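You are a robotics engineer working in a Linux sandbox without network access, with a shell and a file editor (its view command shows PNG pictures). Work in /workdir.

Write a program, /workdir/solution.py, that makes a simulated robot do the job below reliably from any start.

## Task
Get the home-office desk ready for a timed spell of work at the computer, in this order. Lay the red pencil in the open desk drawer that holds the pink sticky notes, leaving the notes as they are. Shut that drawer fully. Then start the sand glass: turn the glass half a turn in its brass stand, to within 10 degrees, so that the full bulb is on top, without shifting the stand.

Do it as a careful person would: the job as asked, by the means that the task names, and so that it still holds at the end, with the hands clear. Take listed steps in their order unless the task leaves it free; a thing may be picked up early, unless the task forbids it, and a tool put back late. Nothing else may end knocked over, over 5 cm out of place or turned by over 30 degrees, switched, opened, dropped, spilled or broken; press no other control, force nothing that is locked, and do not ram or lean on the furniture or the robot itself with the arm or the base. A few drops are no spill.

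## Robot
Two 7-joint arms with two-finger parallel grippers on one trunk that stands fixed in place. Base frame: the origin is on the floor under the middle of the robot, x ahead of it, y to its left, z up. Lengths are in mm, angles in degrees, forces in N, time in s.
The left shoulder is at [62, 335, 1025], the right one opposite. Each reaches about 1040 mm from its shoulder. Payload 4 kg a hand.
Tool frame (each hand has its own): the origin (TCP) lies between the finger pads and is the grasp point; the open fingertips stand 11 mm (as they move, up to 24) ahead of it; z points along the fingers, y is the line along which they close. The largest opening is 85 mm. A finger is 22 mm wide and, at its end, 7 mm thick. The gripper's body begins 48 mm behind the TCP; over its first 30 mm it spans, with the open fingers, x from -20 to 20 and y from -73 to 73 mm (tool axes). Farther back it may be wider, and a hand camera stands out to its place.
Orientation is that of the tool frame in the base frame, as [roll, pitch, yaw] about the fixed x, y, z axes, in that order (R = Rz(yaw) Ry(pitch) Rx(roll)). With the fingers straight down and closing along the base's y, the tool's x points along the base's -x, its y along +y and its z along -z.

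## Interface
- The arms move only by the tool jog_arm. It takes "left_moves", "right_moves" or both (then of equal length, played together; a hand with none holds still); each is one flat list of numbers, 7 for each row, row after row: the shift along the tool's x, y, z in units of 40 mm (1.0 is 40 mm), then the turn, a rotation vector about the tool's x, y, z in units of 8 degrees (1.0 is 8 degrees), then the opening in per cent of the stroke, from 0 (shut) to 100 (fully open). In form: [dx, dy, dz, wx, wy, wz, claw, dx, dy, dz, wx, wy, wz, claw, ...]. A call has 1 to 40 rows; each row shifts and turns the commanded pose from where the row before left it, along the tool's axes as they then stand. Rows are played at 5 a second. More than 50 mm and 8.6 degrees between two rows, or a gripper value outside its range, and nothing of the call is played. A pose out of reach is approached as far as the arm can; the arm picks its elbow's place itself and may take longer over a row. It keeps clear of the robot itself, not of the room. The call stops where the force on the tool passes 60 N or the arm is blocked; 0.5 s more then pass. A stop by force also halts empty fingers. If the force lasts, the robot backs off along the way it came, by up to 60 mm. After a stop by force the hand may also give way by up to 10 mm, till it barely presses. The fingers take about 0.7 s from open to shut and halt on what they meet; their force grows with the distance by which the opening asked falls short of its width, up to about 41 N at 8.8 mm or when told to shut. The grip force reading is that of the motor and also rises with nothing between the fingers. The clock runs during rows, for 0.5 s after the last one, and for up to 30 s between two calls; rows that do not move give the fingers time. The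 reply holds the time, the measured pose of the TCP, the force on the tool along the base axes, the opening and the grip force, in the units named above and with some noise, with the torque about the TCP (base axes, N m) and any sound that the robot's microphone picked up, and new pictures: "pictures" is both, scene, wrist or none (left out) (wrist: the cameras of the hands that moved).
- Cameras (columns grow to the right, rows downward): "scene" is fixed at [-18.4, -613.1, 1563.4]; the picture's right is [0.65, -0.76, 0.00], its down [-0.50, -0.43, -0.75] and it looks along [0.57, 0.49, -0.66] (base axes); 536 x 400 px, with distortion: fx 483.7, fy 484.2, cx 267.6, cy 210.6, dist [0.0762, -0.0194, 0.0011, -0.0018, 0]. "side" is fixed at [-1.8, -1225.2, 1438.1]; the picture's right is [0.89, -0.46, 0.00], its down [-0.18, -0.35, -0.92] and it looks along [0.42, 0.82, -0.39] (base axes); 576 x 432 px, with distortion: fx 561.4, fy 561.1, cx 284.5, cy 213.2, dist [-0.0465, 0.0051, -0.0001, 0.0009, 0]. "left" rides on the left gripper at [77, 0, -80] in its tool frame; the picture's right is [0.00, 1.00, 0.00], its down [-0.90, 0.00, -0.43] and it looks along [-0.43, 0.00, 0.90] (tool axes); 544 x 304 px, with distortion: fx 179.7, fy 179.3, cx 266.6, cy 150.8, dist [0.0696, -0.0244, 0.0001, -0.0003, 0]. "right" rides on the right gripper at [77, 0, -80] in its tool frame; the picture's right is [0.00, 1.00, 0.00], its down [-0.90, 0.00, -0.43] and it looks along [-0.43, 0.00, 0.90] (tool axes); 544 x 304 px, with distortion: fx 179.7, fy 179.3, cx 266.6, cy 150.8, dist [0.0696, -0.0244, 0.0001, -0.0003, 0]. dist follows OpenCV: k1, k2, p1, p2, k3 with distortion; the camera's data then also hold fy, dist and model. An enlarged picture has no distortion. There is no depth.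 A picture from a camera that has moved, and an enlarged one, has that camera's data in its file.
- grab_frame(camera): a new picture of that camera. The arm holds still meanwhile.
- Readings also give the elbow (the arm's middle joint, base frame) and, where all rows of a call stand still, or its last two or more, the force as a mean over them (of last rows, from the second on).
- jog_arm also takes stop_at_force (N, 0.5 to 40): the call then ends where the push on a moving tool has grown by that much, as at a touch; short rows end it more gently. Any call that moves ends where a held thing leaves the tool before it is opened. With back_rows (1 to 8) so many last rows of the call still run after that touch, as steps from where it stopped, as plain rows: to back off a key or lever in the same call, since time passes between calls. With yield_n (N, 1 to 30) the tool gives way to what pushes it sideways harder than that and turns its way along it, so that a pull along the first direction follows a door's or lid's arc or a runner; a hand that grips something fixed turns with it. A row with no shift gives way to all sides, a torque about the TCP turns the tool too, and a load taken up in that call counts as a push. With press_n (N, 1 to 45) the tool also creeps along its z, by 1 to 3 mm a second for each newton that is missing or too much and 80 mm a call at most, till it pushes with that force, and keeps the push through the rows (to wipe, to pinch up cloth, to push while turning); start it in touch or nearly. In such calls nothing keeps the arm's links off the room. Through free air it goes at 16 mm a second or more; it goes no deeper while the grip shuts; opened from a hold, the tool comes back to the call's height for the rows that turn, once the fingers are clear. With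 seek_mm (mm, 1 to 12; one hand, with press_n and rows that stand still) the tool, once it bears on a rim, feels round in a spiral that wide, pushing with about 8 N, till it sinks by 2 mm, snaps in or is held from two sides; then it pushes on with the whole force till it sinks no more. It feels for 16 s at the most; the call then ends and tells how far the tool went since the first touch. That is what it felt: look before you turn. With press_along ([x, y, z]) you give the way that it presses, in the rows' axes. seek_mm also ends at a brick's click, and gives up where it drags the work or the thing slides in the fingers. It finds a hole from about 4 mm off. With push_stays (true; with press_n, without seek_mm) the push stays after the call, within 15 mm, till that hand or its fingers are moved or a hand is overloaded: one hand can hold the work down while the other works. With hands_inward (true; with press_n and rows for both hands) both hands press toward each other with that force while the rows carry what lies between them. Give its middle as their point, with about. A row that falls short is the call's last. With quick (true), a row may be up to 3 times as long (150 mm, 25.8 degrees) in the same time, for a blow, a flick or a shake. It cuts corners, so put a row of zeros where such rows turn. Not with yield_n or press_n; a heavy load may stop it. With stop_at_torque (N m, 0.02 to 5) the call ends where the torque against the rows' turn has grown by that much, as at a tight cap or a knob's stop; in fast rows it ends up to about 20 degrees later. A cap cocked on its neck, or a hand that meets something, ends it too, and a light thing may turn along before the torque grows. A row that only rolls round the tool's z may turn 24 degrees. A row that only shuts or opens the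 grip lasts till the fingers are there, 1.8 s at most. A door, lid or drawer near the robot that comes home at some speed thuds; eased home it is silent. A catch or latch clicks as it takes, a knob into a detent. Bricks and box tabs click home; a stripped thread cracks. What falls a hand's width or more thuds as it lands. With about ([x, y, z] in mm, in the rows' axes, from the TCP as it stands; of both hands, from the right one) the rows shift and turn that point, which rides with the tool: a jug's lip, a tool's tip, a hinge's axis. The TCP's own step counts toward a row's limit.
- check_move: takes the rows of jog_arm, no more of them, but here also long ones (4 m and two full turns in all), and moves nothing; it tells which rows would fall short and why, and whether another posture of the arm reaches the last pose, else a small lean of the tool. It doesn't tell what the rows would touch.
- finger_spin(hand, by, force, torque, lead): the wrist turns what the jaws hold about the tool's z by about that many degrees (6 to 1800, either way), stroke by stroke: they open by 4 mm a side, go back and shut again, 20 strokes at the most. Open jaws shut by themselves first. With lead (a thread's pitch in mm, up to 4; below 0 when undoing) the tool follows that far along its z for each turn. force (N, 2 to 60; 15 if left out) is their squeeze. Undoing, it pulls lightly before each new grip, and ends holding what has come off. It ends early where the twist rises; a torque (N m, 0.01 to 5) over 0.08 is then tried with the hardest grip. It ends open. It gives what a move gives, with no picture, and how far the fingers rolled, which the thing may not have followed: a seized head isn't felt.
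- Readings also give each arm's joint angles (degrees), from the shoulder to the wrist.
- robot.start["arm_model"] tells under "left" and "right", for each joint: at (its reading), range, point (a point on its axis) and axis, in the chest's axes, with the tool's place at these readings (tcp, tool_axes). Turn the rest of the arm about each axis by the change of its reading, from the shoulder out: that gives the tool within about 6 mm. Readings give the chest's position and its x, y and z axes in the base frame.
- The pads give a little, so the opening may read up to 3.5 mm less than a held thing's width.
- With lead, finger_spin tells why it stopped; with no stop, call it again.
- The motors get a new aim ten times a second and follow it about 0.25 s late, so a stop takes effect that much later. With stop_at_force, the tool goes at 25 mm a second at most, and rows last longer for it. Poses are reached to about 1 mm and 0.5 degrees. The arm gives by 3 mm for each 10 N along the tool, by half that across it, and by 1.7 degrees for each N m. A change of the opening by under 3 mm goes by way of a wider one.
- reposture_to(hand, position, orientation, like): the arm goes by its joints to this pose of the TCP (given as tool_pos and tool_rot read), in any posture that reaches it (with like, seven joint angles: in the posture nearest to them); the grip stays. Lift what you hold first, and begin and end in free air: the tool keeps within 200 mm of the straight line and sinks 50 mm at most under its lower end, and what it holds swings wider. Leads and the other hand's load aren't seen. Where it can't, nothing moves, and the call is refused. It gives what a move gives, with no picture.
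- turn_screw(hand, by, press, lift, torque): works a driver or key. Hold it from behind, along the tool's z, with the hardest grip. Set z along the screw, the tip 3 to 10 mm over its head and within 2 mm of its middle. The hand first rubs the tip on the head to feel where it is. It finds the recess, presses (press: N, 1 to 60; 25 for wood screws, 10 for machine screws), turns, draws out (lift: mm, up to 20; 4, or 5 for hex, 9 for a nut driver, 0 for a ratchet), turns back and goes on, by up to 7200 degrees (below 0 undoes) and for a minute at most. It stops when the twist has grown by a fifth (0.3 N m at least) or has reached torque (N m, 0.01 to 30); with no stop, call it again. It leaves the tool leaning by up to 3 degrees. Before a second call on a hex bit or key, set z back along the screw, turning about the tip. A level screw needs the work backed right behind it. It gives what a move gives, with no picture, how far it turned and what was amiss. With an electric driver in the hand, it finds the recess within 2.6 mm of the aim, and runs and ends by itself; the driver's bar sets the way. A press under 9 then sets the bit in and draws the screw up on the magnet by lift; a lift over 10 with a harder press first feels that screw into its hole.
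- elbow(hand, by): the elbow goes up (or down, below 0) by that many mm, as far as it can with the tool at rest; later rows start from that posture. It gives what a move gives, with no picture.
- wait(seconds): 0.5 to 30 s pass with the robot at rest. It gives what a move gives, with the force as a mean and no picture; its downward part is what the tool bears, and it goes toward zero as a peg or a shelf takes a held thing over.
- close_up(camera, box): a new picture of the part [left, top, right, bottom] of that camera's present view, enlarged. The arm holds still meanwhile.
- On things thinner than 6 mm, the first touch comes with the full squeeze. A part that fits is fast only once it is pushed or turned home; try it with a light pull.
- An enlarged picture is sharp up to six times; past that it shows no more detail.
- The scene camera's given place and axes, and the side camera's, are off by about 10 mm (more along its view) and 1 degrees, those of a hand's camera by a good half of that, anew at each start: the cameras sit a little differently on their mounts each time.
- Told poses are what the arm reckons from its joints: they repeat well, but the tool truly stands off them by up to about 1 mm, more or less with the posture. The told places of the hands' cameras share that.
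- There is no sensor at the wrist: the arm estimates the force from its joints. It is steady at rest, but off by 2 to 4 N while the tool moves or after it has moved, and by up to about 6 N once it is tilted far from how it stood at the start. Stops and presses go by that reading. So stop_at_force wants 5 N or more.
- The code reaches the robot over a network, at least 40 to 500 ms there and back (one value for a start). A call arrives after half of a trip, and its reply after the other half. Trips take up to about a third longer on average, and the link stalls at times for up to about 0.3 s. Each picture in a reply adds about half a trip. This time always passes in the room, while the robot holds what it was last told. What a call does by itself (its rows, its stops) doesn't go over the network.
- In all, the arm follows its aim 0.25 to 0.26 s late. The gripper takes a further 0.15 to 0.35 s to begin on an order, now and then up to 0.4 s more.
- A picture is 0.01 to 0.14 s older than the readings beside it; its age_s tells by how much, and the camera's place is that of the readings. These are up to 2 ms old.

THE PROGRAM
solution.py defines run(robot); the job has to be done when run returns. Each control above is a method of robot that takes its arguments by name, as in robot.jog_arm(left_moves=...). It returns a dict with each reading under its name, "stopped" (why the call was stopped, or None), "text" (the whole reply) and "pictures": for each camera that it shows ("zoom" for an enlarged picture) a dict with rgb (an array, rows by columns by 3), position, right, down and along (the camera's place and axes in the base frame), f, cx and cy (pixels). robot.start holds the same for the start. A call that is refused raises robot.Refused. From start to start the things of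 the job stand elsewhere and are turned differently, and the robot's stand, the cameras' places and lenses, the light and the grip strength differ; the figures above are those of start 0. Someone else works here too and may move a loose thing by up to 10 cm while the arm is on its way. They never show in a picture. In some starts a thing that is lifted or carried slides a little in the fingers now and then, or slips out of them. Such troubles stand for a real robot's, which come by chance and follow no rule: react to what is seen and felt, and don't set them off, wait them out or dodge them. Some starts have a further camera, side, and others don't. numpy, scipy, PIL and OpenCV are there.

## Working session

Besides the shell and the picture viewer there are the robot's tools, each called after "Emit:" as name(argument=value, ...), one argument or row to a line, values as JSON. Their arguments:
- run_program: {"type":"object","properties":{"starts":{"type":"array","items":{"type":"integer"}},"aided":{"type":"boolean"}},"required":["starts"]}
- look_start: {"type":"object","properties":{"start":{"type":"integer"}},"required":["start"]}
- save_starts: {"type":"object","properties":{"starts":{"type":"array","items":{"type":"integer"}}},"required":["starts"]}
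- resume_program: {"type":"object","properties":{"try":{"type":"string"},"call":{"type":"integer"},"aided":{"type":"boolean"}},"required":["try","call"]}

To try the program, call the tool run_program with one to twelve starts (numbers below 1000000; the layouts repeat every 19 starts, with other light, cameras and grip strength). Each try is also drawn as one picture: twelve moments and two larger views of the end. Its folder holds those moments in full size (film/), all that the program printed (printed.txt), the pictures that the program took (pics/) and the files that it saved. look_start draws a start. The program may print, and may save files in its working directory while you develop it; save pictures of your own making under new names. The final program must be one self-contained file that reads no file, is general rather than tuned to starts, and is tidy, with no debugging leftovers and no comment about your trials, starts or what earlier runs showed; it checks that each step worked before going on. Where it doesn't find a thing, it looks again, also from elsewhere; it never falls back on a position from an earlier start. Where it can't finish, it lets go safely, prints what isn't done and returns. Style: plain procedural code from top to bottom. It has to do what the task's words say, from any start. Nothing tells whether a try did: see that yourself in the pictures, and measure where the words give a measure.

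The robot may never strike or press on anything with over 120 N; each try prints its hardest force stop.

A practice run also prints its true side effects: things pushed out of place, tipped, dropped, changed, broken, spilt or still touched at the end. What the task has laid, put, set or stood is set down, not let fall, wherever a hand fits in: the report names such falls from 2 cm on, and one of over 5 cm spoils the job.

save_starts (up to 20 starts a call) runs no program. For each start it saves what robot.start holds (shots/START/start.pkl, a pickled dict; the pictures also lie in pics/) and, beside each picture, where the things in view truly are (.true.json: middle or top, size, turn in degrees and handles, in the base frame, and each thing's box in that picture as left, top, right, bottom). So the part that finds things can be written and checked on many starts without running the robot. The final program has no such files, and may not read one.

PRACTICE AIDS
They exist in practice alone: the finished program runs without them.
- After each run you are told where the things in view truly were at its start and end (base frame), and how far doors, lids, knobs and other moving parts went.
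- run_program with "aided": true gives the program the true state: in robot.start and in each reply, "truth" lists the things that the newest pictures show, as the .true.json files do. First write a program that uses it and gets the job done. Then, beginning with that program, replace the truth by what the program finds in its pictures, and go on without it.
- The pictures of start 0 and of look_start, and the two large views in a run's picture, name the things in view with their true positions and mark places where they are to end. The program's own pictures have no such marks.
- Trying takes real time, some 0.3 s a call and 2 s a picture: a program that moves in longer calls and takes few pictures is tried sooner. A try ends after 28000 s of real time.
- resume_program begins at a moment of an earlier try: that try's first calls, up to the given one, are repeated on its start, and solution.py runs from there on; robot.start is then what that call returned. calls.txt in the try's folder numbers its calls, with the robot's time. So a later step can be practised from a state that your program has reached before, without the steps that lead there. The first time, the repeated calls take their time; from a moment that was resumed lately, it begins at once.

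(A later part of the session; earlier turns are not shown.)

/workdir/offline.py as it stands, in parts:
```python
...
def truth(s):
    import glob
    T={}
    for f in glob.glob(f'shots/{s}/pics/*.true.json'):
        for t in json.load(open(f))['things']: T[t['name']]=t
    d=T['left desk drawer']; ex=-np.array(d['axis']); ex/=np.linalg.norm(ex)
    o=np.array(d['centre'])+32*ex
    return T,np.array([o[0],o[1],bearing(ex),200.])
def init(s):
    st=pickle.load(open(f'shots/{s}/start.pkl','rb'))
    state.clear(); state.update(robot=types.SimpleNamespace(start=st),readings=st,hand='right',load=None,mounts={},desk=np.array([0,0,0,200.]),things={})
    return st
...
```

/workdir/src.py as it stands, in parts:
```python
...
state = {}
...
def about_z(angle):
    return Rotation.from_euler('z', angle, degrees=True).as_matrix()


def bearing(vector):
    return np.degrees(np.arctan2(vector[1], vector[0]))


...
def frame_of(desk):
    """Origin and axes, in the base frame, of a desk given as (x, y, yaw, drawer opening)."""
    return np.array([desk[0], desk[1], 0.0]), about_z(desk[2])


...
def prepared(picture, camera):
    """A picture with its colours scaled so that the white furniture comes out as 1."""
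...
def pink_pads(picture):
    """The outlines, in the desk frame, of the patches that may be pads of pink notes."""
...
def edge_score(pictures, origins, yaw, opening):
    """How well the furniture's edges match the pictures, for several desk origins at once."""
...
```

```bash
cd /workdir; sed -n 700,1100p src.py; cat offline.py; cat mont.py
```

```text
            pictures.append(snapshot(glass_rods(state['glass'])[0]))
        near = np.arange(-12, 13, 3)
        glass = guess_glass(pictures, x + near, y + near, yaw, turn + np.arange(-80, 81, 2))
        glass, agreement = fit_glass(pictures, glass)
        o, a = frame_of(state['desk']); print('glass', glass.round(1), round(agreement, 2), 'base', (o + a @ [*glass[:2], 0]).round(1), 'true', state.get('truth', {}).get('sand glass frame', {}).get('now'), state.get('truth', {}).get('sand glass frame', {}).get('centre'))  # DBG
        if agreement > 0.5:
            note_glass(glass, pictures)
            return glass
        go_to_view((330, 30, 880), 400, 0, 70)
        spot_glass([snapshot()])
    raise RuntimeError('the sand glass could not be measured')


# ---------------------------------------------------------------- finding the pencil

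def red_patches(picture):
    red, green, blue = np.moveaxis(picture['colour'], 2, 0)
    redness = (red - green - 1.5 * np.abs(green - blue)) / (red + green + 0.2)
    return blobs(redness > 0.14, 15)


def level_under(point):
    """The height of what a thing at this place would lie on, as seen from above; else None."""
    x, y = point[:2]
    keyboard = np.array(obstacles()['keyboard'])
    if (np.abs(point[:2] - keyboard[:2]) < keyboard[3:5]).all():
        return keyboard[2] + keyboard[5]
    if (-2 < x < 490 and -900 < y < 179) or (-600 < x < 0 and -900 < y < -398):
        return DESK_TOP
    return None


def in_drawer(point):
    return 25 - state['desk'][3] < point[0] < 110 and abs(point[1]) < 125


def pencil_in(pictures):
    """The longest thin red thing in the pictures: its middle, direction, length and the level
    that it lies on; None if there is none."""
    found = []
    for picture in pictures:
        for pixels in red_patches(picture):
            centre = pixels.mean(axis=0)
            level = level_under(on_level(picture, centre, DESK_TOP)[0])
            if level is None and in_drawer(on_level(picture, centre, DRAWER_FLOOR)[0]):
                level = DRAWER_FLOOR
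            if level is None:
                continue
            points = on_level(picture, pixels, level + PENCIL_RADIUS)
            middle = points.mean(axis=0)
            axes = np.linalg.svd(points - middle, full_matrices=False)[2]
            along, across = axes[:2] @ (points - middle).T
            if 35 < np.ptp(along) < 1.25 * PENCIL_RED and across.std() < 5:
                found.append({'middle': middle + axes[0] * (along.max() + along.min()) / 2,
                              'direction': axes[0], 'length': np.ptp(along), 'level': level})
    return max(found, key=lambda pencil: pencil['length'], default=None)


def search_pencil(pictures=()):
    """Finds the pencil, looking from more places while it is missing or partly hidden."""
    pencil = pencil_in(pictures)
    for target, heading, lean in (((110, -30, 750), 0, 35), ((-60, -20, 680), 0, 45),
                                  ((110, -250, 750), -20, 35), ((230, 40, 750), 20, 45),
                                  ((-100, 0, 680), 40, 25), ((60, -480, 750), -40, 50)):
        if pencil and pencil['length'] > 0.85 * PENCIL_RED:
            break
        go_to_view(target, 300, heading, lean)
        pictures = [*pictures, snapshot()]
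        pencil = pencil_in(pictures)
    if pencil is None:
        raise RuntimeError('the red pencil was not found')
    return pencil


# ---------------------------------------------------------------- step 1: the pencil

def plan_grasp(pencil):
    """The best grasp as a dict with its pose, the pose above it and its lean; else None.
    The hand leans along the pencil, so that it can later reach under the desk's edge."""
    best = None
    skip = ('notes',) if pencil['level'] == DRAWER_FLOOR else ('desk',)
    outward = bearing(pencil['middle'] - shoulder())
    for way, lean, tilt, off in product((1, -1), (15, 22, 30), (0, 3, -3, 6, -6),
                                        (0, 15, -15, 30, -30)):
        heading = bearing(way * pencil['direction'])
        cost = 0.1 * (lean - 15) + 0.6 * abs(tilt) + 0.07 * abs(off)
        if abs(wrapped(heading - outward)) > 115 or (best and 12 - cost <= best['merit']):
            continue
        spot = pencil['middle'] + off * pencil['direction']
        pose = standing_on(spot, pencil['level'], aim(heading, lean, tilt), PICK_GAP)
        above = shifted(pose, 35 * UP - 35 * pose[1][:, 2])
        if not in_reach([pose, above]):
            continue
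        room = clearance([above, shifted(pose, 14 * UP), shifted(pose, UP)], PICK_GAP, skip)
        rating = merit([pose, above], room, 12) - cost
        if room > 3 and (best is None or rating > best['merit']):
            best = {'pose': pose, 'above': above, 'lean': lean, 'merit': rating}
            best['dbg'] = (round(heading), lean, tilt, off, round(room, 1), round(stretch([pose, above])))  # DBG
    return best


def plan_rake(pencil):
    """Where no grasp fits: the poses between which two fingertips slide the pencil sideways
    to a place where one does; else None."""
    sideways = np.cross(pencil['direction'], UP)
    for distance, way, slant in product((40, 70, 100, 130, 160), (1, -1), (0, 25, -25)):
        slide = distance * way * about_z(slant) @ sideways
        moved = {**pencil, 'middle': pencil['middle'] + slide}
        swept = np.array([pencil_outline(pencil['middle'] + part * slide, pencil['direction'])
                          for part in (0.25, 0.5, 0.75, 1)])
        if (not (moved['middle'][0] > 40 and moved['middle'][1] < 140)
                or distance_to_obstacles(swept[..., :3], PENCIL_RADIUS, ('desk',)) < 4):
            continue
        grasp = plan_grasp(moved)
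        if grasp is None or grasp['merit'] < 6:
            continue
        for lean, behind in product((15, 25, 35, 42), (22, 14)):
            axes = aim(bearing(-way * sideways), lean)
            start = standing_on(pencil['middle'] - behind * way * sideways, DESK_TOP, axes,
                                RAKE_GAP)
            end = shifted(start, slide + (behind - 11) * way * sideways)
            poses = [shifted(start, 40 * UP), shifted(start, UP), shifted(end, UP)]
            if in_reach(poses) and clearance(poses, RAKE_GAP, ('desk',)) > 3:
                return start, end
    return None


def rake(start, end):
    height = touch_down_from(start, RAKE_GAP)
    if abs(height) < 3.5:
        lift = (height + 1.2) * UP
        move([shifted(start, lift), shifted(end, lift)], RAKE_GAP, step=6)
    back = (start[0] - end[0]) / np.linalg.norm(start[0] - end[0])
    move([shifted(tool_pose(), 12 * back + 6 * UP), shifted(tool_pose(), 12 * back + 50 * UP)],
         RAKE_GAP, step=15)


def touch_down_from(pose, gap):
    move([shifted(pose, 14 * UP)], gap, step=20)
    return touch_down(pose, gap)


def holds_pencil():
    return 3.0 < finger_gap() < 11.0


def grasp_pencil(pencil, grasp):
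    """Closes the fingers on the pencil and lifts it; returns its middle and direction in tool
    axes, or None if it is not held."""
    pose = grasp['pose']
    if pencil['level'] > DESK_TOP:      # on the keys, which must not be pressed
        move([shifted(pose, 14 * UP), shifted(pose, 0.5 * UP)], PICK_GAP, step=8)
        height = 0
    else:
        height = touch_down_from(pose, PICK_GAP)
    print('  touch at', round(height, 1))  # DBG
    load = None
    if height < 3.5 or pencil['level'] == DRAWER_FLOOR:
        set_fingers(0)
        print('  gap', finger_gap())  # DBG
        position, axes = tool_pose()
        if holds_pencil():
            middle = axes.T @ (pencil['middle'] - position)
            load = middle * [1, 0, 1], axes.T @ pencil['direction']
        else:
            set_fingers(PICK_GAP)
    gap = PICK_GAP if load is None else 0
    move([shifted(tool_pose(), 25 * UP)], gap, step=12)
    return load if load is not None and holds_pencil() else None


def pick_up_pencil(pencil):
    """Returns the pencil's place in the hand and the hand's lean, or None if no grasp fits.
    A last look from just above catches a pencil that has been moved meanwhile."""
    for _ in range(12):
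        grasp = plan_grasp(pencil)
        o, a = frame_of(state['desk']); print('pencil', pencil['middle'].round(1), 'base', (o + a @ pencil['middle']).round(1), round(bearing(a @ pencil['direction']), 1), round(pencil['length']), grasp and grasp['dbg'])  # DBG
        stroke = plan_rake(pencil) if not grasp and pencil['level'] == DESK_TOP else None
        if not grasp and not stroke:
            return None
        travel(grasp['above'] if grasp else shifted(stroke[0], 40 * UP),
               PICK_GAP if grasp else RAKE_GAP)
        raise_elbow()
        planned, pencil = pencil, pencil_in([snapshot()])
        if pencil is None or pencil['length'] < (0.85 if grasp else 0.25) * PENCIL_RED:
            pencil = search_pencil()
            continue
        offset = pencil['middle'] - planned['middle']
        sideways = np.linalg.norm(np.cross(offset, planned['direction']))
        askew = np.linalg.norm(np.cross(pencil['direction'], planned['direction']))
        if sideways > 6 or askew > 0.07 or (grasp and np.linalg.norm(offset) > 12):
            pencil = pencil if pencil['length'] > 0.85 * PENCIL_RED else search_pencil()
            continue
        if stroke:
            print('  rake', stroke[0][0].round(), stroke[1][0].round())  # DBG
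            rake(*stroke)
        else:
            print('  seen', (o + a @ pencil['middle']).round(1), round(bearing(a @ pencil['direction']), 1), round(pencil['length']))  # DBG
            grasp = {**grasp, 'pose': shifted(grasp['pose'], offset * [1, 1, 0])}
            load = grasp_pencil(pencil, grasp)
            if load is not None:
                return load, grasp['lean']
            move([shifted(tool_pose(), 30 * UP)], PICK_GAP)
        pencil = search_pencil()
    raise RuntimeError('the pencil could not be picked up')


def pencil_pose(load, axes, x, y, z):
    """The tool's pose that brings the held pencil's middle to a point."""
    return np.array([x, y, z], float) - axes @ load[0], axes


def plan_laying(load, lean):
    """The poses that lay the pencil along the drawer beside the notes. The opening is shorter
    than the pencil, so it goes in askew and is straightened under the desk's edge."""
    front = 28 - state['desk'][3]
    spots = []
    for inset, y, tilt in product((102, 114, 128, 145), range(-100, 101, 3),
                                  (0, -8, 8, -14, 14, -20, 20, -25, 25)):
        position, axes = pencil_pose(load, aim(0, lean, tilt), front + inset, y, 0)
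        position[2] = DRAWER_FLOOR + tip_extent(axes, -UP, 2 * PENCIL_RADIUS)
        pose = position, axes
        if in_reach([pose]):
            room = clearance([shifted(pose, UP)], RELEASE_GAP, load=load)
            if room > 3:
                rating = merit([pose], room, 12) - 0.12 * abs(tilt) - 0.03 * inset
                spots.append((rating, inset, y, tilt, pose))
    for _, inset, y, tilt, pose in sorted(spots, key=lambda spot: -spot[0])[:40]:
        ways = []
        for swing, inward, height in product((38, -38, 55, -55), (0.2, 0.5), (692, 675)):
            axes = aim(swing, lean, tilt)
            entry = pencil_pose(load, axes, front / 2, inward * y, height)
            poses = [shifted(entry, (785 - height) * UP), entry, shifted(pose, 22 * UP)]
            if in_reach(poses):
                room = clearance(poses, 2 * PENCIL_RADIUS, load=load)
                ways.append((merit(poses, room, 12) - 0.02 * abs(swing), room, poses))
                ways[-1] += ((swing, inward, height),)  # DBG
        _, room, poses = max(ways, key=lambda way: way[0], default=(0, 0, None))[:3]
        if room > 6:
            print('  lay', inset, y, tilt, 'room', round(clearance([shifted(pose, UP)], RELEASE_GAP, load=load), 1), 'way', round(room, 1), max(ways, key=lambda way: way[0])[3])  # DBG
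            return poses + [pose]
    raise RuntimeError('there is no free place for the pencil in the drawer')


def look_at_load(load):
    """Corrects the pencil's place in the hand by where its end is seen."""
    middle, direction = load[0], load[1] * np.sign(load[1][0])
    picture = snapshot()
    position, axes = tool_pose()
    for pixels in sorted(red_patches(picture), key=len, reverse=True)[:1]:
        place, directions = rays(picture, pixels)
        place, directions = axes.T @ (place - position), directions @ axes
        normal = np.cross(direction, [0, 1, 0])
        points = place + directions * ((middle - place) @ normal / (directions @ normal))[:, None]
        slide = np.percentile((points - middle) @ direction, 99.7) - PENCIL_RED / 2
        print('  slide', round(slide, 1))  # DBG
        if abs(slide) < 45 and abs(np.median(points[:, 1])) < 10:
            middle = middle + slide * direction
    return middle, direction


def carry_to_drawer(load, lean):
    """Carries the pencil into the drawer and sets it down; False if it is lost on the way."""
    state['load'] = load
    poses = plan_laying(load, lean)
    travel(poses[0], 0, load, step=25)
    for _ in range(3):
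        if not holds_pencil():
            return False
        load = state['load'] = look_at_load(load)
        above, entry, low, pose = plan_laying(load, lean)
        travel(above, 0, load, step=25)
        stopped = move([entry, low], 0, step=10, stop_at_force=9)
        if not holds_pencil():
            return False
        if not stopped and is_at(low, 3):
            height = touch_down(pose, 0)
            print('  laid at', round(height, 1), finger_gap())  # DBG
            if height < 7:
                move([shifted(tool_pose(), UP)], 0)
                set_fingers(RELEASE_GAP)
                state['load'] = None
                move([shifted(tool_pose(), 30 * UP), shifted(pose, [-15, 0, 135])], RELEASE_GAP,
                     step=20)
                return True
            move([low], 0, step=10)
        move([entry, above] if tool_pose()[0][2] < entry[0][2] + 2 else [above], 0, step=10)
    raise RuntimeError('the pencil does not go into the drawer')


def lay_pencil(pictures):
    pencil = search_pencil(pictures)
    for _ in range(6):
        held = pick_up_pencil(pencil)
        if held is None and pencil['level'] != DRAWER_FLOOR:
            raise RuntimeError('the pencil lies where the hand cannot grasp it')
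        laid = held is None or carry_to_drawer(*held)
        state['load'] = None
        if not laid:
            print('The pencil has slipped from the fingers; looking for it.')
            move([shifted(tool_pose(), max(800 - tool_pose()[0][2], 20) * UP)], RELEASE_GAP)
        go_to_view((-60, -50, 660), 300, 0, 45)
        pencil = search_pencil([snapshot()])
        print('after laying', pencil)  # DBG
        if laid and pencil['level'] == DRAWER_FLOOR:
            return
    raise RuntimeError('the pencil is not in the drawer')


# ---------------------------------------------------------------- step 2: the drawer

def pushing_pose(x, y, heading, lean):
    """The pose whose shut fingertips reach just to x, at the height of the drawer's front."""
    axes = aim(heading, lean)
    position = np.array([0, y, 682.0]) - TIP * axes[:, 2]
    position[0] = x - tip_extent(axes, np.array([1.0, 0, 0]), 0)
    return position, axes


def plan_push():
    """Ways to push the drawer home, best first, each as (y, heading, first lean, last lean)."""
    front = -state['desk'][3]
    ways = []
    for y, heading, first, last in product((0, 45, -45, 80, -80), (0, 20, -20, -35, 35),
                                           (4, 14, 25), (25, 35)):
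        start = pushing_pose(front - 18, y, heading, first)
        poses = [shifted(start, 70 * UP), start, pushing_pose(-1, y, heading, last)]
        if in_reach(poses):
            room = clearance(poses, 0, ('drawer', 'notes'))
            if room > 8 and clearance(poses[:2], 0) > 8:
                cost = 0.05 * abs(y) + 0.1 * abs(heading) + 0.05 * (first + last)
                ways.append((merit(poses, room, 15) - cost, (y, heading, first, last)))
    return [way for _, way in sorted(ways, reverse=True)]


def shut_drawer():
    for attempt in range(3):
        front = -state['desk'][3]
        for y, heading, first, last in plan_push()[:12]:
            start = pushing_pose(front - 18, y, heading, first)
            travel(shifted(start, 70 * UP), 0)
            raise_elbow()
            near, end = (pushing_pose(x, y, heading, last) for x in (-10, 10))
            if arm_can_follow([start, near, end], 0):
                break
        else:
            raise RuntimeError('the front of the drawer is out of reach')
        print('push', y, heading, first, last)  # DBG
        move([start], 0, step=20)
        if front < -20:
            move([near], 0, step=6, stop_at_force=20 + 8 * attempt)
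        move([end], 0, step=1.5, stop_at_force=12 + 8 * attempt)
        position, axes = tool_pose()
        reached = position[0] + tip_extent(axes, np.array([1.0, 0, 0]), 0)
        print('  reached', round(reached, 1), state['readings'][state['hand'] + '_contact_force'])  # DBG
        state['desk'][3] = max(-reached, 0)
        move([shifted((position, axes), [-30, 0, 0]), shifted((position, axes), [-40, 0, 110])],
             0, step=20)
        go_to_view((-30, 0, 720), 260, 0, 20)
        if reached > -3.5 and not pink_pads(snapshot()):
            return
    raise RuntimeError('the drawer does not shut')


# ---------------------------------------------------------------- step 3: the sand glass

def spoke(glass, turn):
    """For a turn of the glass: the axle's point in the glass's neck and the unit vectors to the
    empty bulb, along that bulb's travel and along the axle."""
    axes = about_z(glass[2])
    sine, cosine = np.sin(np.radians(turn)), np.cos(np.radians(turn))
    return (np.array([glass[0], glass[1], AXLE_HEIGHT]), axes @ [-sine, 0, cosine],
            axes @ [-cosine, 0, -sine], axes[:, 1])


def on_bar(glass, turn, axes):
    """The pose with the underside of the shut fingertips on the frame's cross bar. The bar
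    slides toward the tips at first, so that it is drawn along and never wedged."""
    neck, outward, _, axle = spoke(glass, turn)
    overlap = np.interp(turn, [-5, 30], [23, 15])
    slant = 7 * abs(axle @ axes[:, 0])
    contact = [-HALF_FINGER - ROD_RADIUS - slant, 0, TIP - overlap]
    return neck + BAR_REACH * outward + ROD_SIDE / 2 * axle - axes @ contact, axes


def on_bulb(glass, turn, axes):
    """The pose with the shut fingertips against the back of the empty bulb."""
    neck, outward, onward, axle = spoke(glass, turn)
    proud = tip_extent(axes, onward, 0) - TIP * onward @ axes[:, 2]
    tip = neck + BULB_REACH * outward - (BULB_RADIUS + proud) * onward
    return tip - TIP * axes[:, 2], axes


def plan_stroke(glass, pose_at, first, last, leans):
    """The poses of a stroke round the axle, with the hand held as clear of things as can be."""
    best = None
    for heading, lean in product(range(-32, 33, 4), leans):
        axes = aim(glass[2] + heading, lean)
        poses = [pose_at(glass, turn, axes) for turn in np.linspace(first, last, 7)]
        if in_reach(poses):
            room = clearance(poses, 0, ('glass',))
import pickle,json,sys,time,types,numpy as np
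import src
from src import *
np.set_printoptions(precision=1,suppress=True,linewidth=150)
def truth(s):
    import glob
    T={}
    for f in glob.glob(f'shots/{s}/pics/*.true.json'):
        for t in json.load(open(f))['things']: T[t['name']]=t
    d=T['left desk drawer']; ex=-np.array(d['axis']); ex/=np.linalg.norm(ex)
    o=np.array(d['centre'])+32*ex
    return T,np.array([o[0],o[1],bearing(ex),200.])
def init(s):
    st=pickle.load(open(f'shots/{s}/start.pkl','rb'))
    state.clear(); state.update(robot=types.SimpleNamespace(start=st),readings=st,hand='right',load=None,mounts={},desk=np.array([0,0,0,200.]),things={})
    return st
if __name__=='__main__':
    for s in map(int,sys.argv[1:]):
        st=init(s); t=time.time()
        pics=[prepared(p,n) for n,p in st['pictures'].items() if n!='side']
        sc,d=guess_desk(pics); T,td=truth(s)
        print(s,[len(pink_pads(p)) for p in pics],round(sc),d-td,round(time.time()-t,1))
import sys,cv2,numpy as np
def mont(files,out,cols,scale=1.0,labels=None):
    ims=[cv2.imread(f) if isinstance(f,str) else f for f in files]
    ims=[cv2.resize(i,None,fx=scale,fy=scale,interpolation=cv2.INTER_CUBIC if scale>1 else cv2.INTER_AREA) for i in ims]
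    h=max(i.shape[0] for i in ims); w=max(i.shape[1] for i in ims)
    rows=(len(ims)+cols-1)//cols
    M=np.zeros((rows*h,cols*w,3),np.uint8)
    for k,i in enumerate(ims):
        r,c=divmod(k,cols)
        i=i.copy()
        lab=labels[k] if labels else (files[k][-28:] if isinstance(files[k],str) else str(k))
        cv2.putText(i,str(lab),(3,12),0,0.42,(0,255,255),1)
        M[r*h:r*h+i.shape[0],c*w:c*w+i.shape[1]]=i
    cv2.imwrite(out,M)
if __name__=='__main__':
    mont(sys.argv[4:],sys.argv[1],int(sys.argv[2]),float(sys.argv[3]))
```

```bash
cd /workdir; sed -n 1098,1200p src.py; ls runs; ls shots/4 shots/4/pics
```

```text
        poses = [pose_at(glass, turn, axes) for turn in np.linspace(first, last, 7)]
        if in_reach(poses):
            room = clearance(poses, 0, ('glass',))
            rating = merit(poses, room, 22) - 0.15 * abs(heading) - 0.2 * abs(lean - leans[0])
            if room > 4 and (best is None or rating > best[0]):
                best = rating, axes
                dbg = heading, lean, round(room, 1), round(stretch(poses))  # DBG
    if best is None:
        raise RuntimeError('the sand glass is out of reach')
    print('  stroke', pose_at.__name__, round(first), round(last), dbg)  # DBG
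    count = int((last - first) / 3) + 2
    return [pose_at(glass, turn, best[1]) for turn in np.linspace(first, last, count)]


def play_stroke(poses, away):
    """Plays a stroke slowly, once the arm is known to follow it, then lifts off along away."""
    if not arm_can_follow([*poses[::6], poses[-1]], 0):
        raise RuntimeError('the arm cannot follow the turn of the sand glass')
    move([poses[0]], 0, step=8)
    move(poses[1:-4], 0, step=8)
    move(poses[-4:], 0, step=2.5)
    move([shifted(tool_pose(), away)], 0, step=12)


def draw_bar_forward(glass):
    """Hooks the upper cross bar and draws it forward and down, to near level."""
    poses = plan_stroke(glass, on_bar, glass[3] - 6, 78, (55, 60, 64, 68, 72))
    over = shifted(poses[0], 30 * UP)
    travel(shifted(over, -90 * about_z(glass[2])[:, 0]), 0)
    raise_elbow()
    move([over], 0, step=20)
    play_stroke(poses, 45 * UP)
    return 78


def push_bulb_home(glass, turn, goal):
    """Presses the empty bulb on down and under the axle."""
    poses = plan_stroke(glass, on_bulb, turn - 9, goal, (55, 50, 45, 60, 65))
    _, outward, onward, _ = spoke(glass, turn)
    ready = shifted(poses[0], -15 * onward)
    if turn > 100:
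        travel(shifted(ready, -70 * poses[0][1][:, 2]), 0)
    move([ready], 0, step=15)
    raise_elbow()
    play_stroke(poses, -25 * about_z(glass[2])[:, 0])
    move([shifted(tool_pose(), -90 * poses[0][1][:, 2])], 0, step=20)


def turn_glass():
    glass = before = measure_glass()
    goal = TURN_GOAL
    for _ in range(4):
        turn = draw_bar_forward(glass) if glass[3] < 60 else glass[3]
        push_bulb_home(glass, turn, goal)
        state['glass'] = np.r_[glass[:3], goal]
        glass = measure_glass()
        if glass[3] > 172.5:
            shift = np.linalg.norm(glass[:2] - before[:2])
            print('The glass is turned by %.0f degrees; its stand is %.0f mm from where it was.'
                  % (glass[3], shift))
            return
        if glass[3] > 160:
            goal += TURN_GOAL - glass[3]
    raise RuntimeError('the sand glass does not turn all the way')


# ---------------------------------------------------------------- the job

def let_go():
    """Sets down what the hand still holds, if there is something under it, and lifts it clear."""
    if state['load'] is not None and holds_pencil():
        position, axes = tool_pose()
        level = DESK_TOP if level_under(position) and position[2] > DESK_TOP else DRAWER_FLOOR
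        touch_down(standing_on(position, level, axes, 0), 0)
        set_fingers(RELEASE_GAP)
    position, axes = tool_pose()
    move([(position - 60 * axes[:, 2] + 40 * UP, axes)], max(finger_gap(), 0), stop_at_force=15)


def run(robot):
    state.clear()
    state.update(robot=robot, readings=robot.start, hand='right', load=None, mounts={},
                 desk=np.array([0, 0, 0, 200.0]),
                 things={'unseen corner': block(230, 490, -150, 198, 1030)})
    to_do = ['lay the pencil in the drawer', 'shut the drawer', 'turn the sand glass']
    try:
        find_desk()
        pictures = survey_desk()
        spot_glass(pictures[-2:])
        lay_pencil(pictures)
        to_do.pop(0)
        shut_drawer()
        to_do.pop(0)
        turn_glass()
        print('Done: the pencil is in the drawer, the drawer is shut and the sand glass runs.')
    except (RuntimeError, robot.Refused) as trouble:
        print('Stopped: %s. Not done: %s.' % (trouble, '; '.join(to_do)))
        let_go()
002_start1
002_start2
002_start4
003_start9
004_start9
005_start12
005_start15
005_start16
005_start4
005_start5
shots/4:
pics
start.pkl

shots/4/pics:
000_left.json
000_left.png
000_left.true.json
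000_right.json
000_right.png
000_right.true.json
000_scene.json
000_scene.png
000_scene.true.json
000_side.json
000_side.png
000_side.true.json
```

```bash
cd /workdir; python3 mont.py v/a.png 3 1.0 shots/4/pics/*scene.png shots/4/pics/*left.png shots/4/pics/*right.png shots/8/pics/*scene.png shots/8/pics/*left.png shots/8/pics/*right.png shots/18/pics/*scene.png shots/18/pics/*left.png shots/18/pics/*right.png
```

```text
(no output)
```

View /workdir/v/a.png

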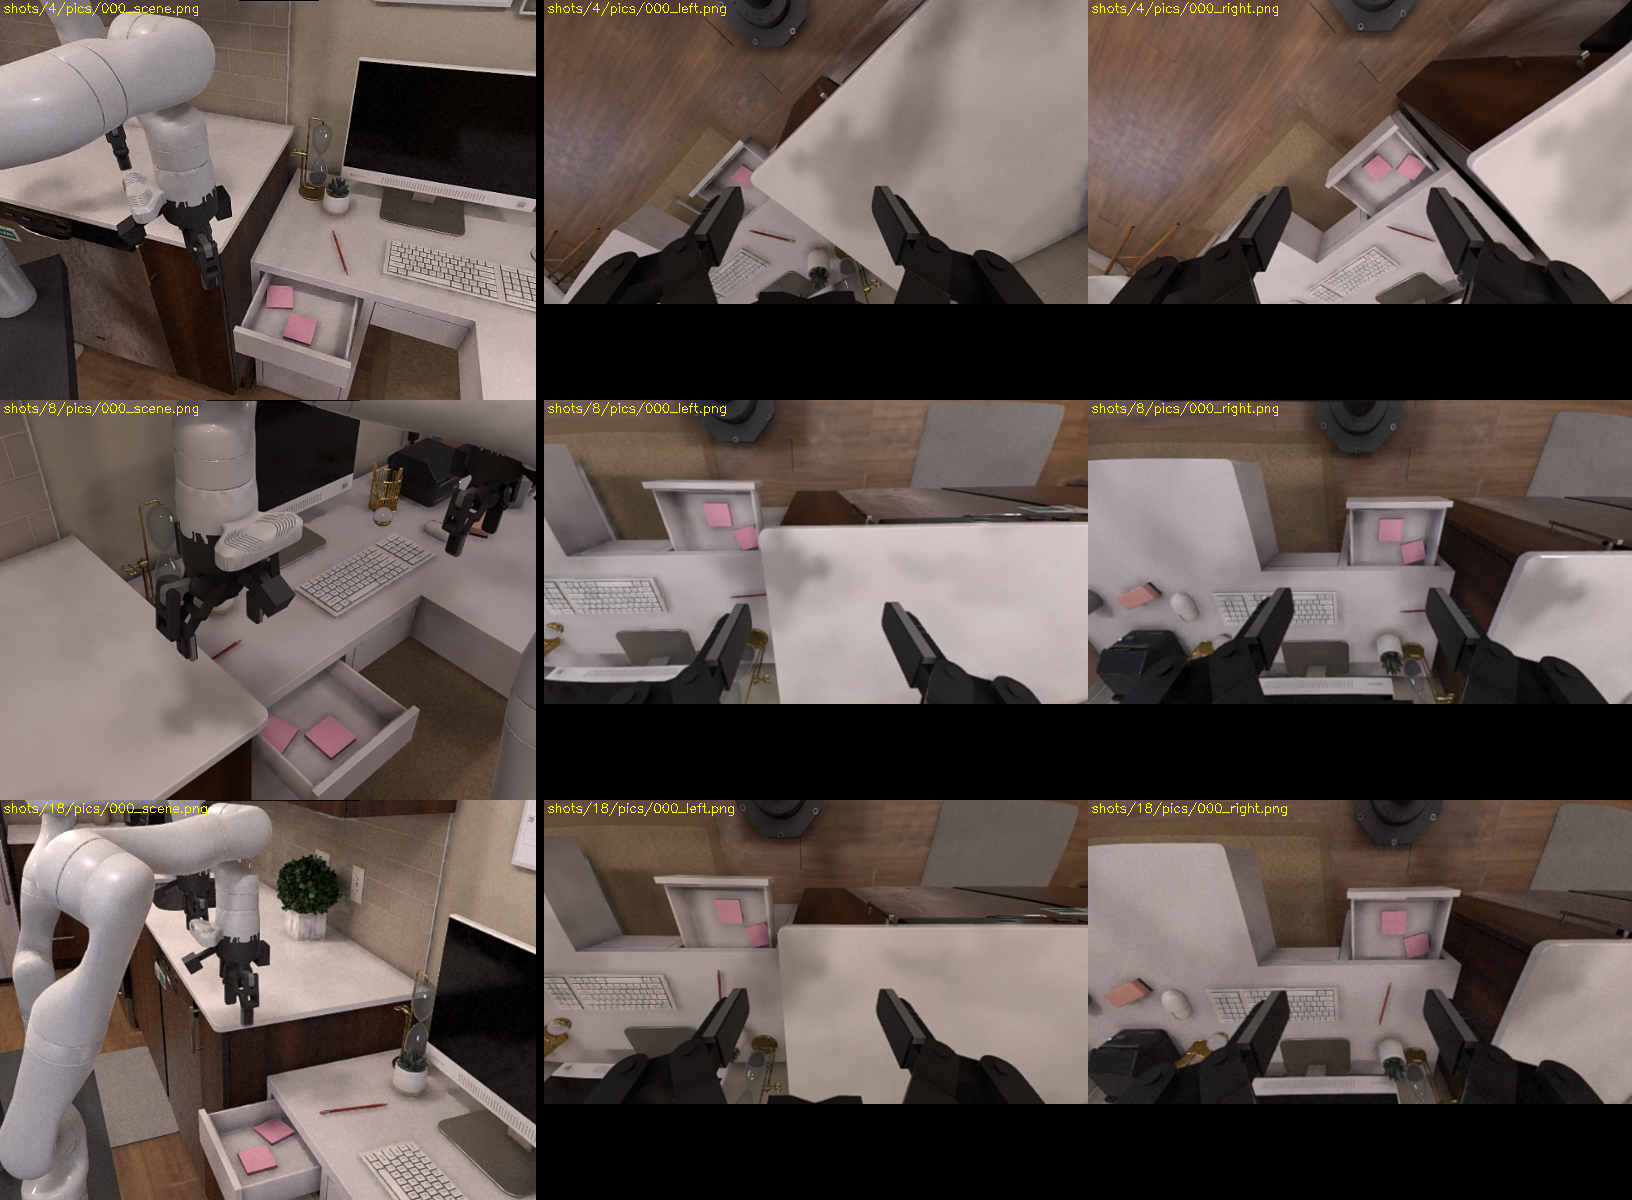

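```bash
cd /workdir; cat > t1.py <<'EOF'
from offline import *
from scipy.ndimage import maximum_filter
def guess(pictures):
    origin, axes = frame_of(state['desk'])
    spots = np.array([origin + axes @ pad.mean(axis=0)
                      for picture in pictures for pad in pink_pads(picture)])
    neighbours = np.linalg.norm(spots[:, None] - spots, axis=2) < 130
    notes = spots[neighbours[neighbours.sum(axis=1).argmax()]].mean(axis=0) * [1, 1, 0]
    opening = state['desk'][3]
    grid = np.array(list(product(range(-60, 161, 10), range(-110, 111, 10), [0])))
    res=[]
    for yaw in bearing(notes) + np.arange(-90, 90, 3):
        origins = notes + grid @ about_z(yaw).T
        own = [edge_score([p], origins, yaw, opening).reshape(23,23) for p in pictures]
        scores = sum(0.8*maximum_filter(o,5)+0.2*o for o in own).ravel()
        res.append((scores.max(), np.array([*origins[scores.argmax(), :2], yaw, opening]),[round(maximum_filter(o,5).ravel()[scores.argmax()]) for o in own]))
    b=max(res,key=lambda r:r[0])
    second=max(r[0] for r in res if abs(r[1][2]-b[1][2])>15)
    return b,second
for s in range(19):
    st=init(s); t=time.time()
    pics=[prepared(p,n) for n,p in st['pictures'].items() if n!='side']
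    (sc,d,own),sec=guess(pics); T,td=truth(s)
    print(s,[p['camera'] for p in pics],own,round(sc),round(sec),d-td,td,round(time.time()-t,1))
EOF
python3 t1.py
```

```text
0 ['scene', 'right', 'left'] [28, 51, 35] 111 83 [-13.7  -1.5   0.2   0. ] [ 537. -247.   -0.  200.] 4.3
1 ['scene', 'right', 'left'] [21, 40, 23] 82 55 [ 1.9 -4.6  0.1  0. ] [518.6 311.6  45.  200. ] 3.8
2 ['scene', 'right', 'left'] [12, 55, 24] 82 65 [-3.4 10.4  1.1  0. ] [487.   3.  -0. 200.] 4.0
3 ['scene', 'right', 'left'] [36, 26, 30] 91 65 [-11.2   5.3   2.8   0. ] [ 587. -297.   -0.  200.] 4.0
4 ['scene', 'right', 'left'] [35, 12, 10] 52 43 [  2.3 -17.   -0.2   0. ] [766.6  64.6  45.  200. ] 4.0
5 ['scene', 'right', 'left'] [27, 44, 23] 89 69 [-8.8 -3.1  0.6  0. ] [537.  53.  -0. 200.] 4.2
6 ['scene', 'right', 'left'] [48, 59, 36] 140 67 [0.4 1.9 0.  0. ] [487.   3.  -0. 200.] 4.0
7 ['scene', 'right', 'left'] [27, 57, 10] 86 54 [ -8.  -12.5   1.    0. ] [487.   3.  -0. 200.] 3.7
8 ['scene', 'right', 'left'] [22, 16, 27] 62 49 [-67.8  79.9  99.1   0. ] [587. 104.  -0. 200.] 4.0
9 ['scene', 'right', 'left'] [16, 57, 37] 109 62 [6.1 0.2 1.3 0. ] [487. -96.  -0. 200.] 5.0
10 ['scene', 'right', 'left'] [52, 31, 35] 102 53 [ 7.1  6.1 -0.7  0. ] [487. -97.  -0. 200.] 4.0
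11 ['scene', 'right', 'left'] [32, 30, 35] 91 61 [-14.3  10.3  -0.9   0. ] [ 437. -147.   -0.  200.] 4.2
12 ['scene', 'right', 'left'] [42, 42, 23] 105 54 [-0.4 -2.9  1.2  0. ] [554.6 346.6  45.  200. ] 3.8
13 ['scene', 'right', 'left'] [42, 55, 36] 123 60 [-7.  -7.3 -1.   0. ] [487.   3.  -0. 200.] 4.7
14 ['scene', 'right', 'left'] [5, 48, 34] 83 55 [2.  1.4 0.5 0. ] [487. 103.  -0. 200.] 3.7
15 ['scene', 'right', 'left'] [39, 31, 25] 91 54 [29.1  1.8  0.   0. ] [ 537. -347.   -0.  200.] 4.4
16 ['scene', 'right', 'left'] [37, 31, 12] 77 53 [-10.2  -1.1  -0.3   0. ] [587. -97.  -0. 200.] 4.4
17 ['scene', 'right', 'left'] [45, 18, 26] 85 43 [-25.5 -23.1  -1.4   0. ] [587. -96.  -0. 200.] 5.3
18 ['scene', 'right', 'left'] [56, 17, 10] 79 46 [-75.5 -29.3  -4.3   0. ] [587. -97.  -0. 200.] 3.5
```

```bash
cd /workdir; python3 - <<'EOF'
from offline import *
T,d=truth(8)
for k,v in T.items(): print(k,{a:b for a,b in v.items() if a not in('name','box')})
EOF
```

```text
pencil {'centre': [734.0, 219.0, 754.0], 'size': [172.0, 8.0, 8.0], 'yaw': -86.0, 'tilt': 9, 'foot_top_z': [749.0, 758.0]}
left desk drawer floor {'top': [555.0, 104.0, 637.0], 'size': [245.0, 280.0], 'yaw': -90.0}
left desk drawer {'centre': [555.0, 104.0, 656.0], 'handles': [[395.0, 104.0, 614.0]], 'moves': 'slides', 'axis': [-1.0, 0.0, 0.0], 'now': 200.0, 'shut_open': [0.0, 320.0]}
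sand glass frame {'centre': [936.0, 178.0, 895.0], 'handles': [[936.0, 264.0, 895.0]], 'moves': 'turns', 'axis': [0.0, -1.0, 0.0], 'pivot': [936.0, 176.0, 895.0], 'now': 0.0, 'shut_open': [0.0, 180.0]}
```

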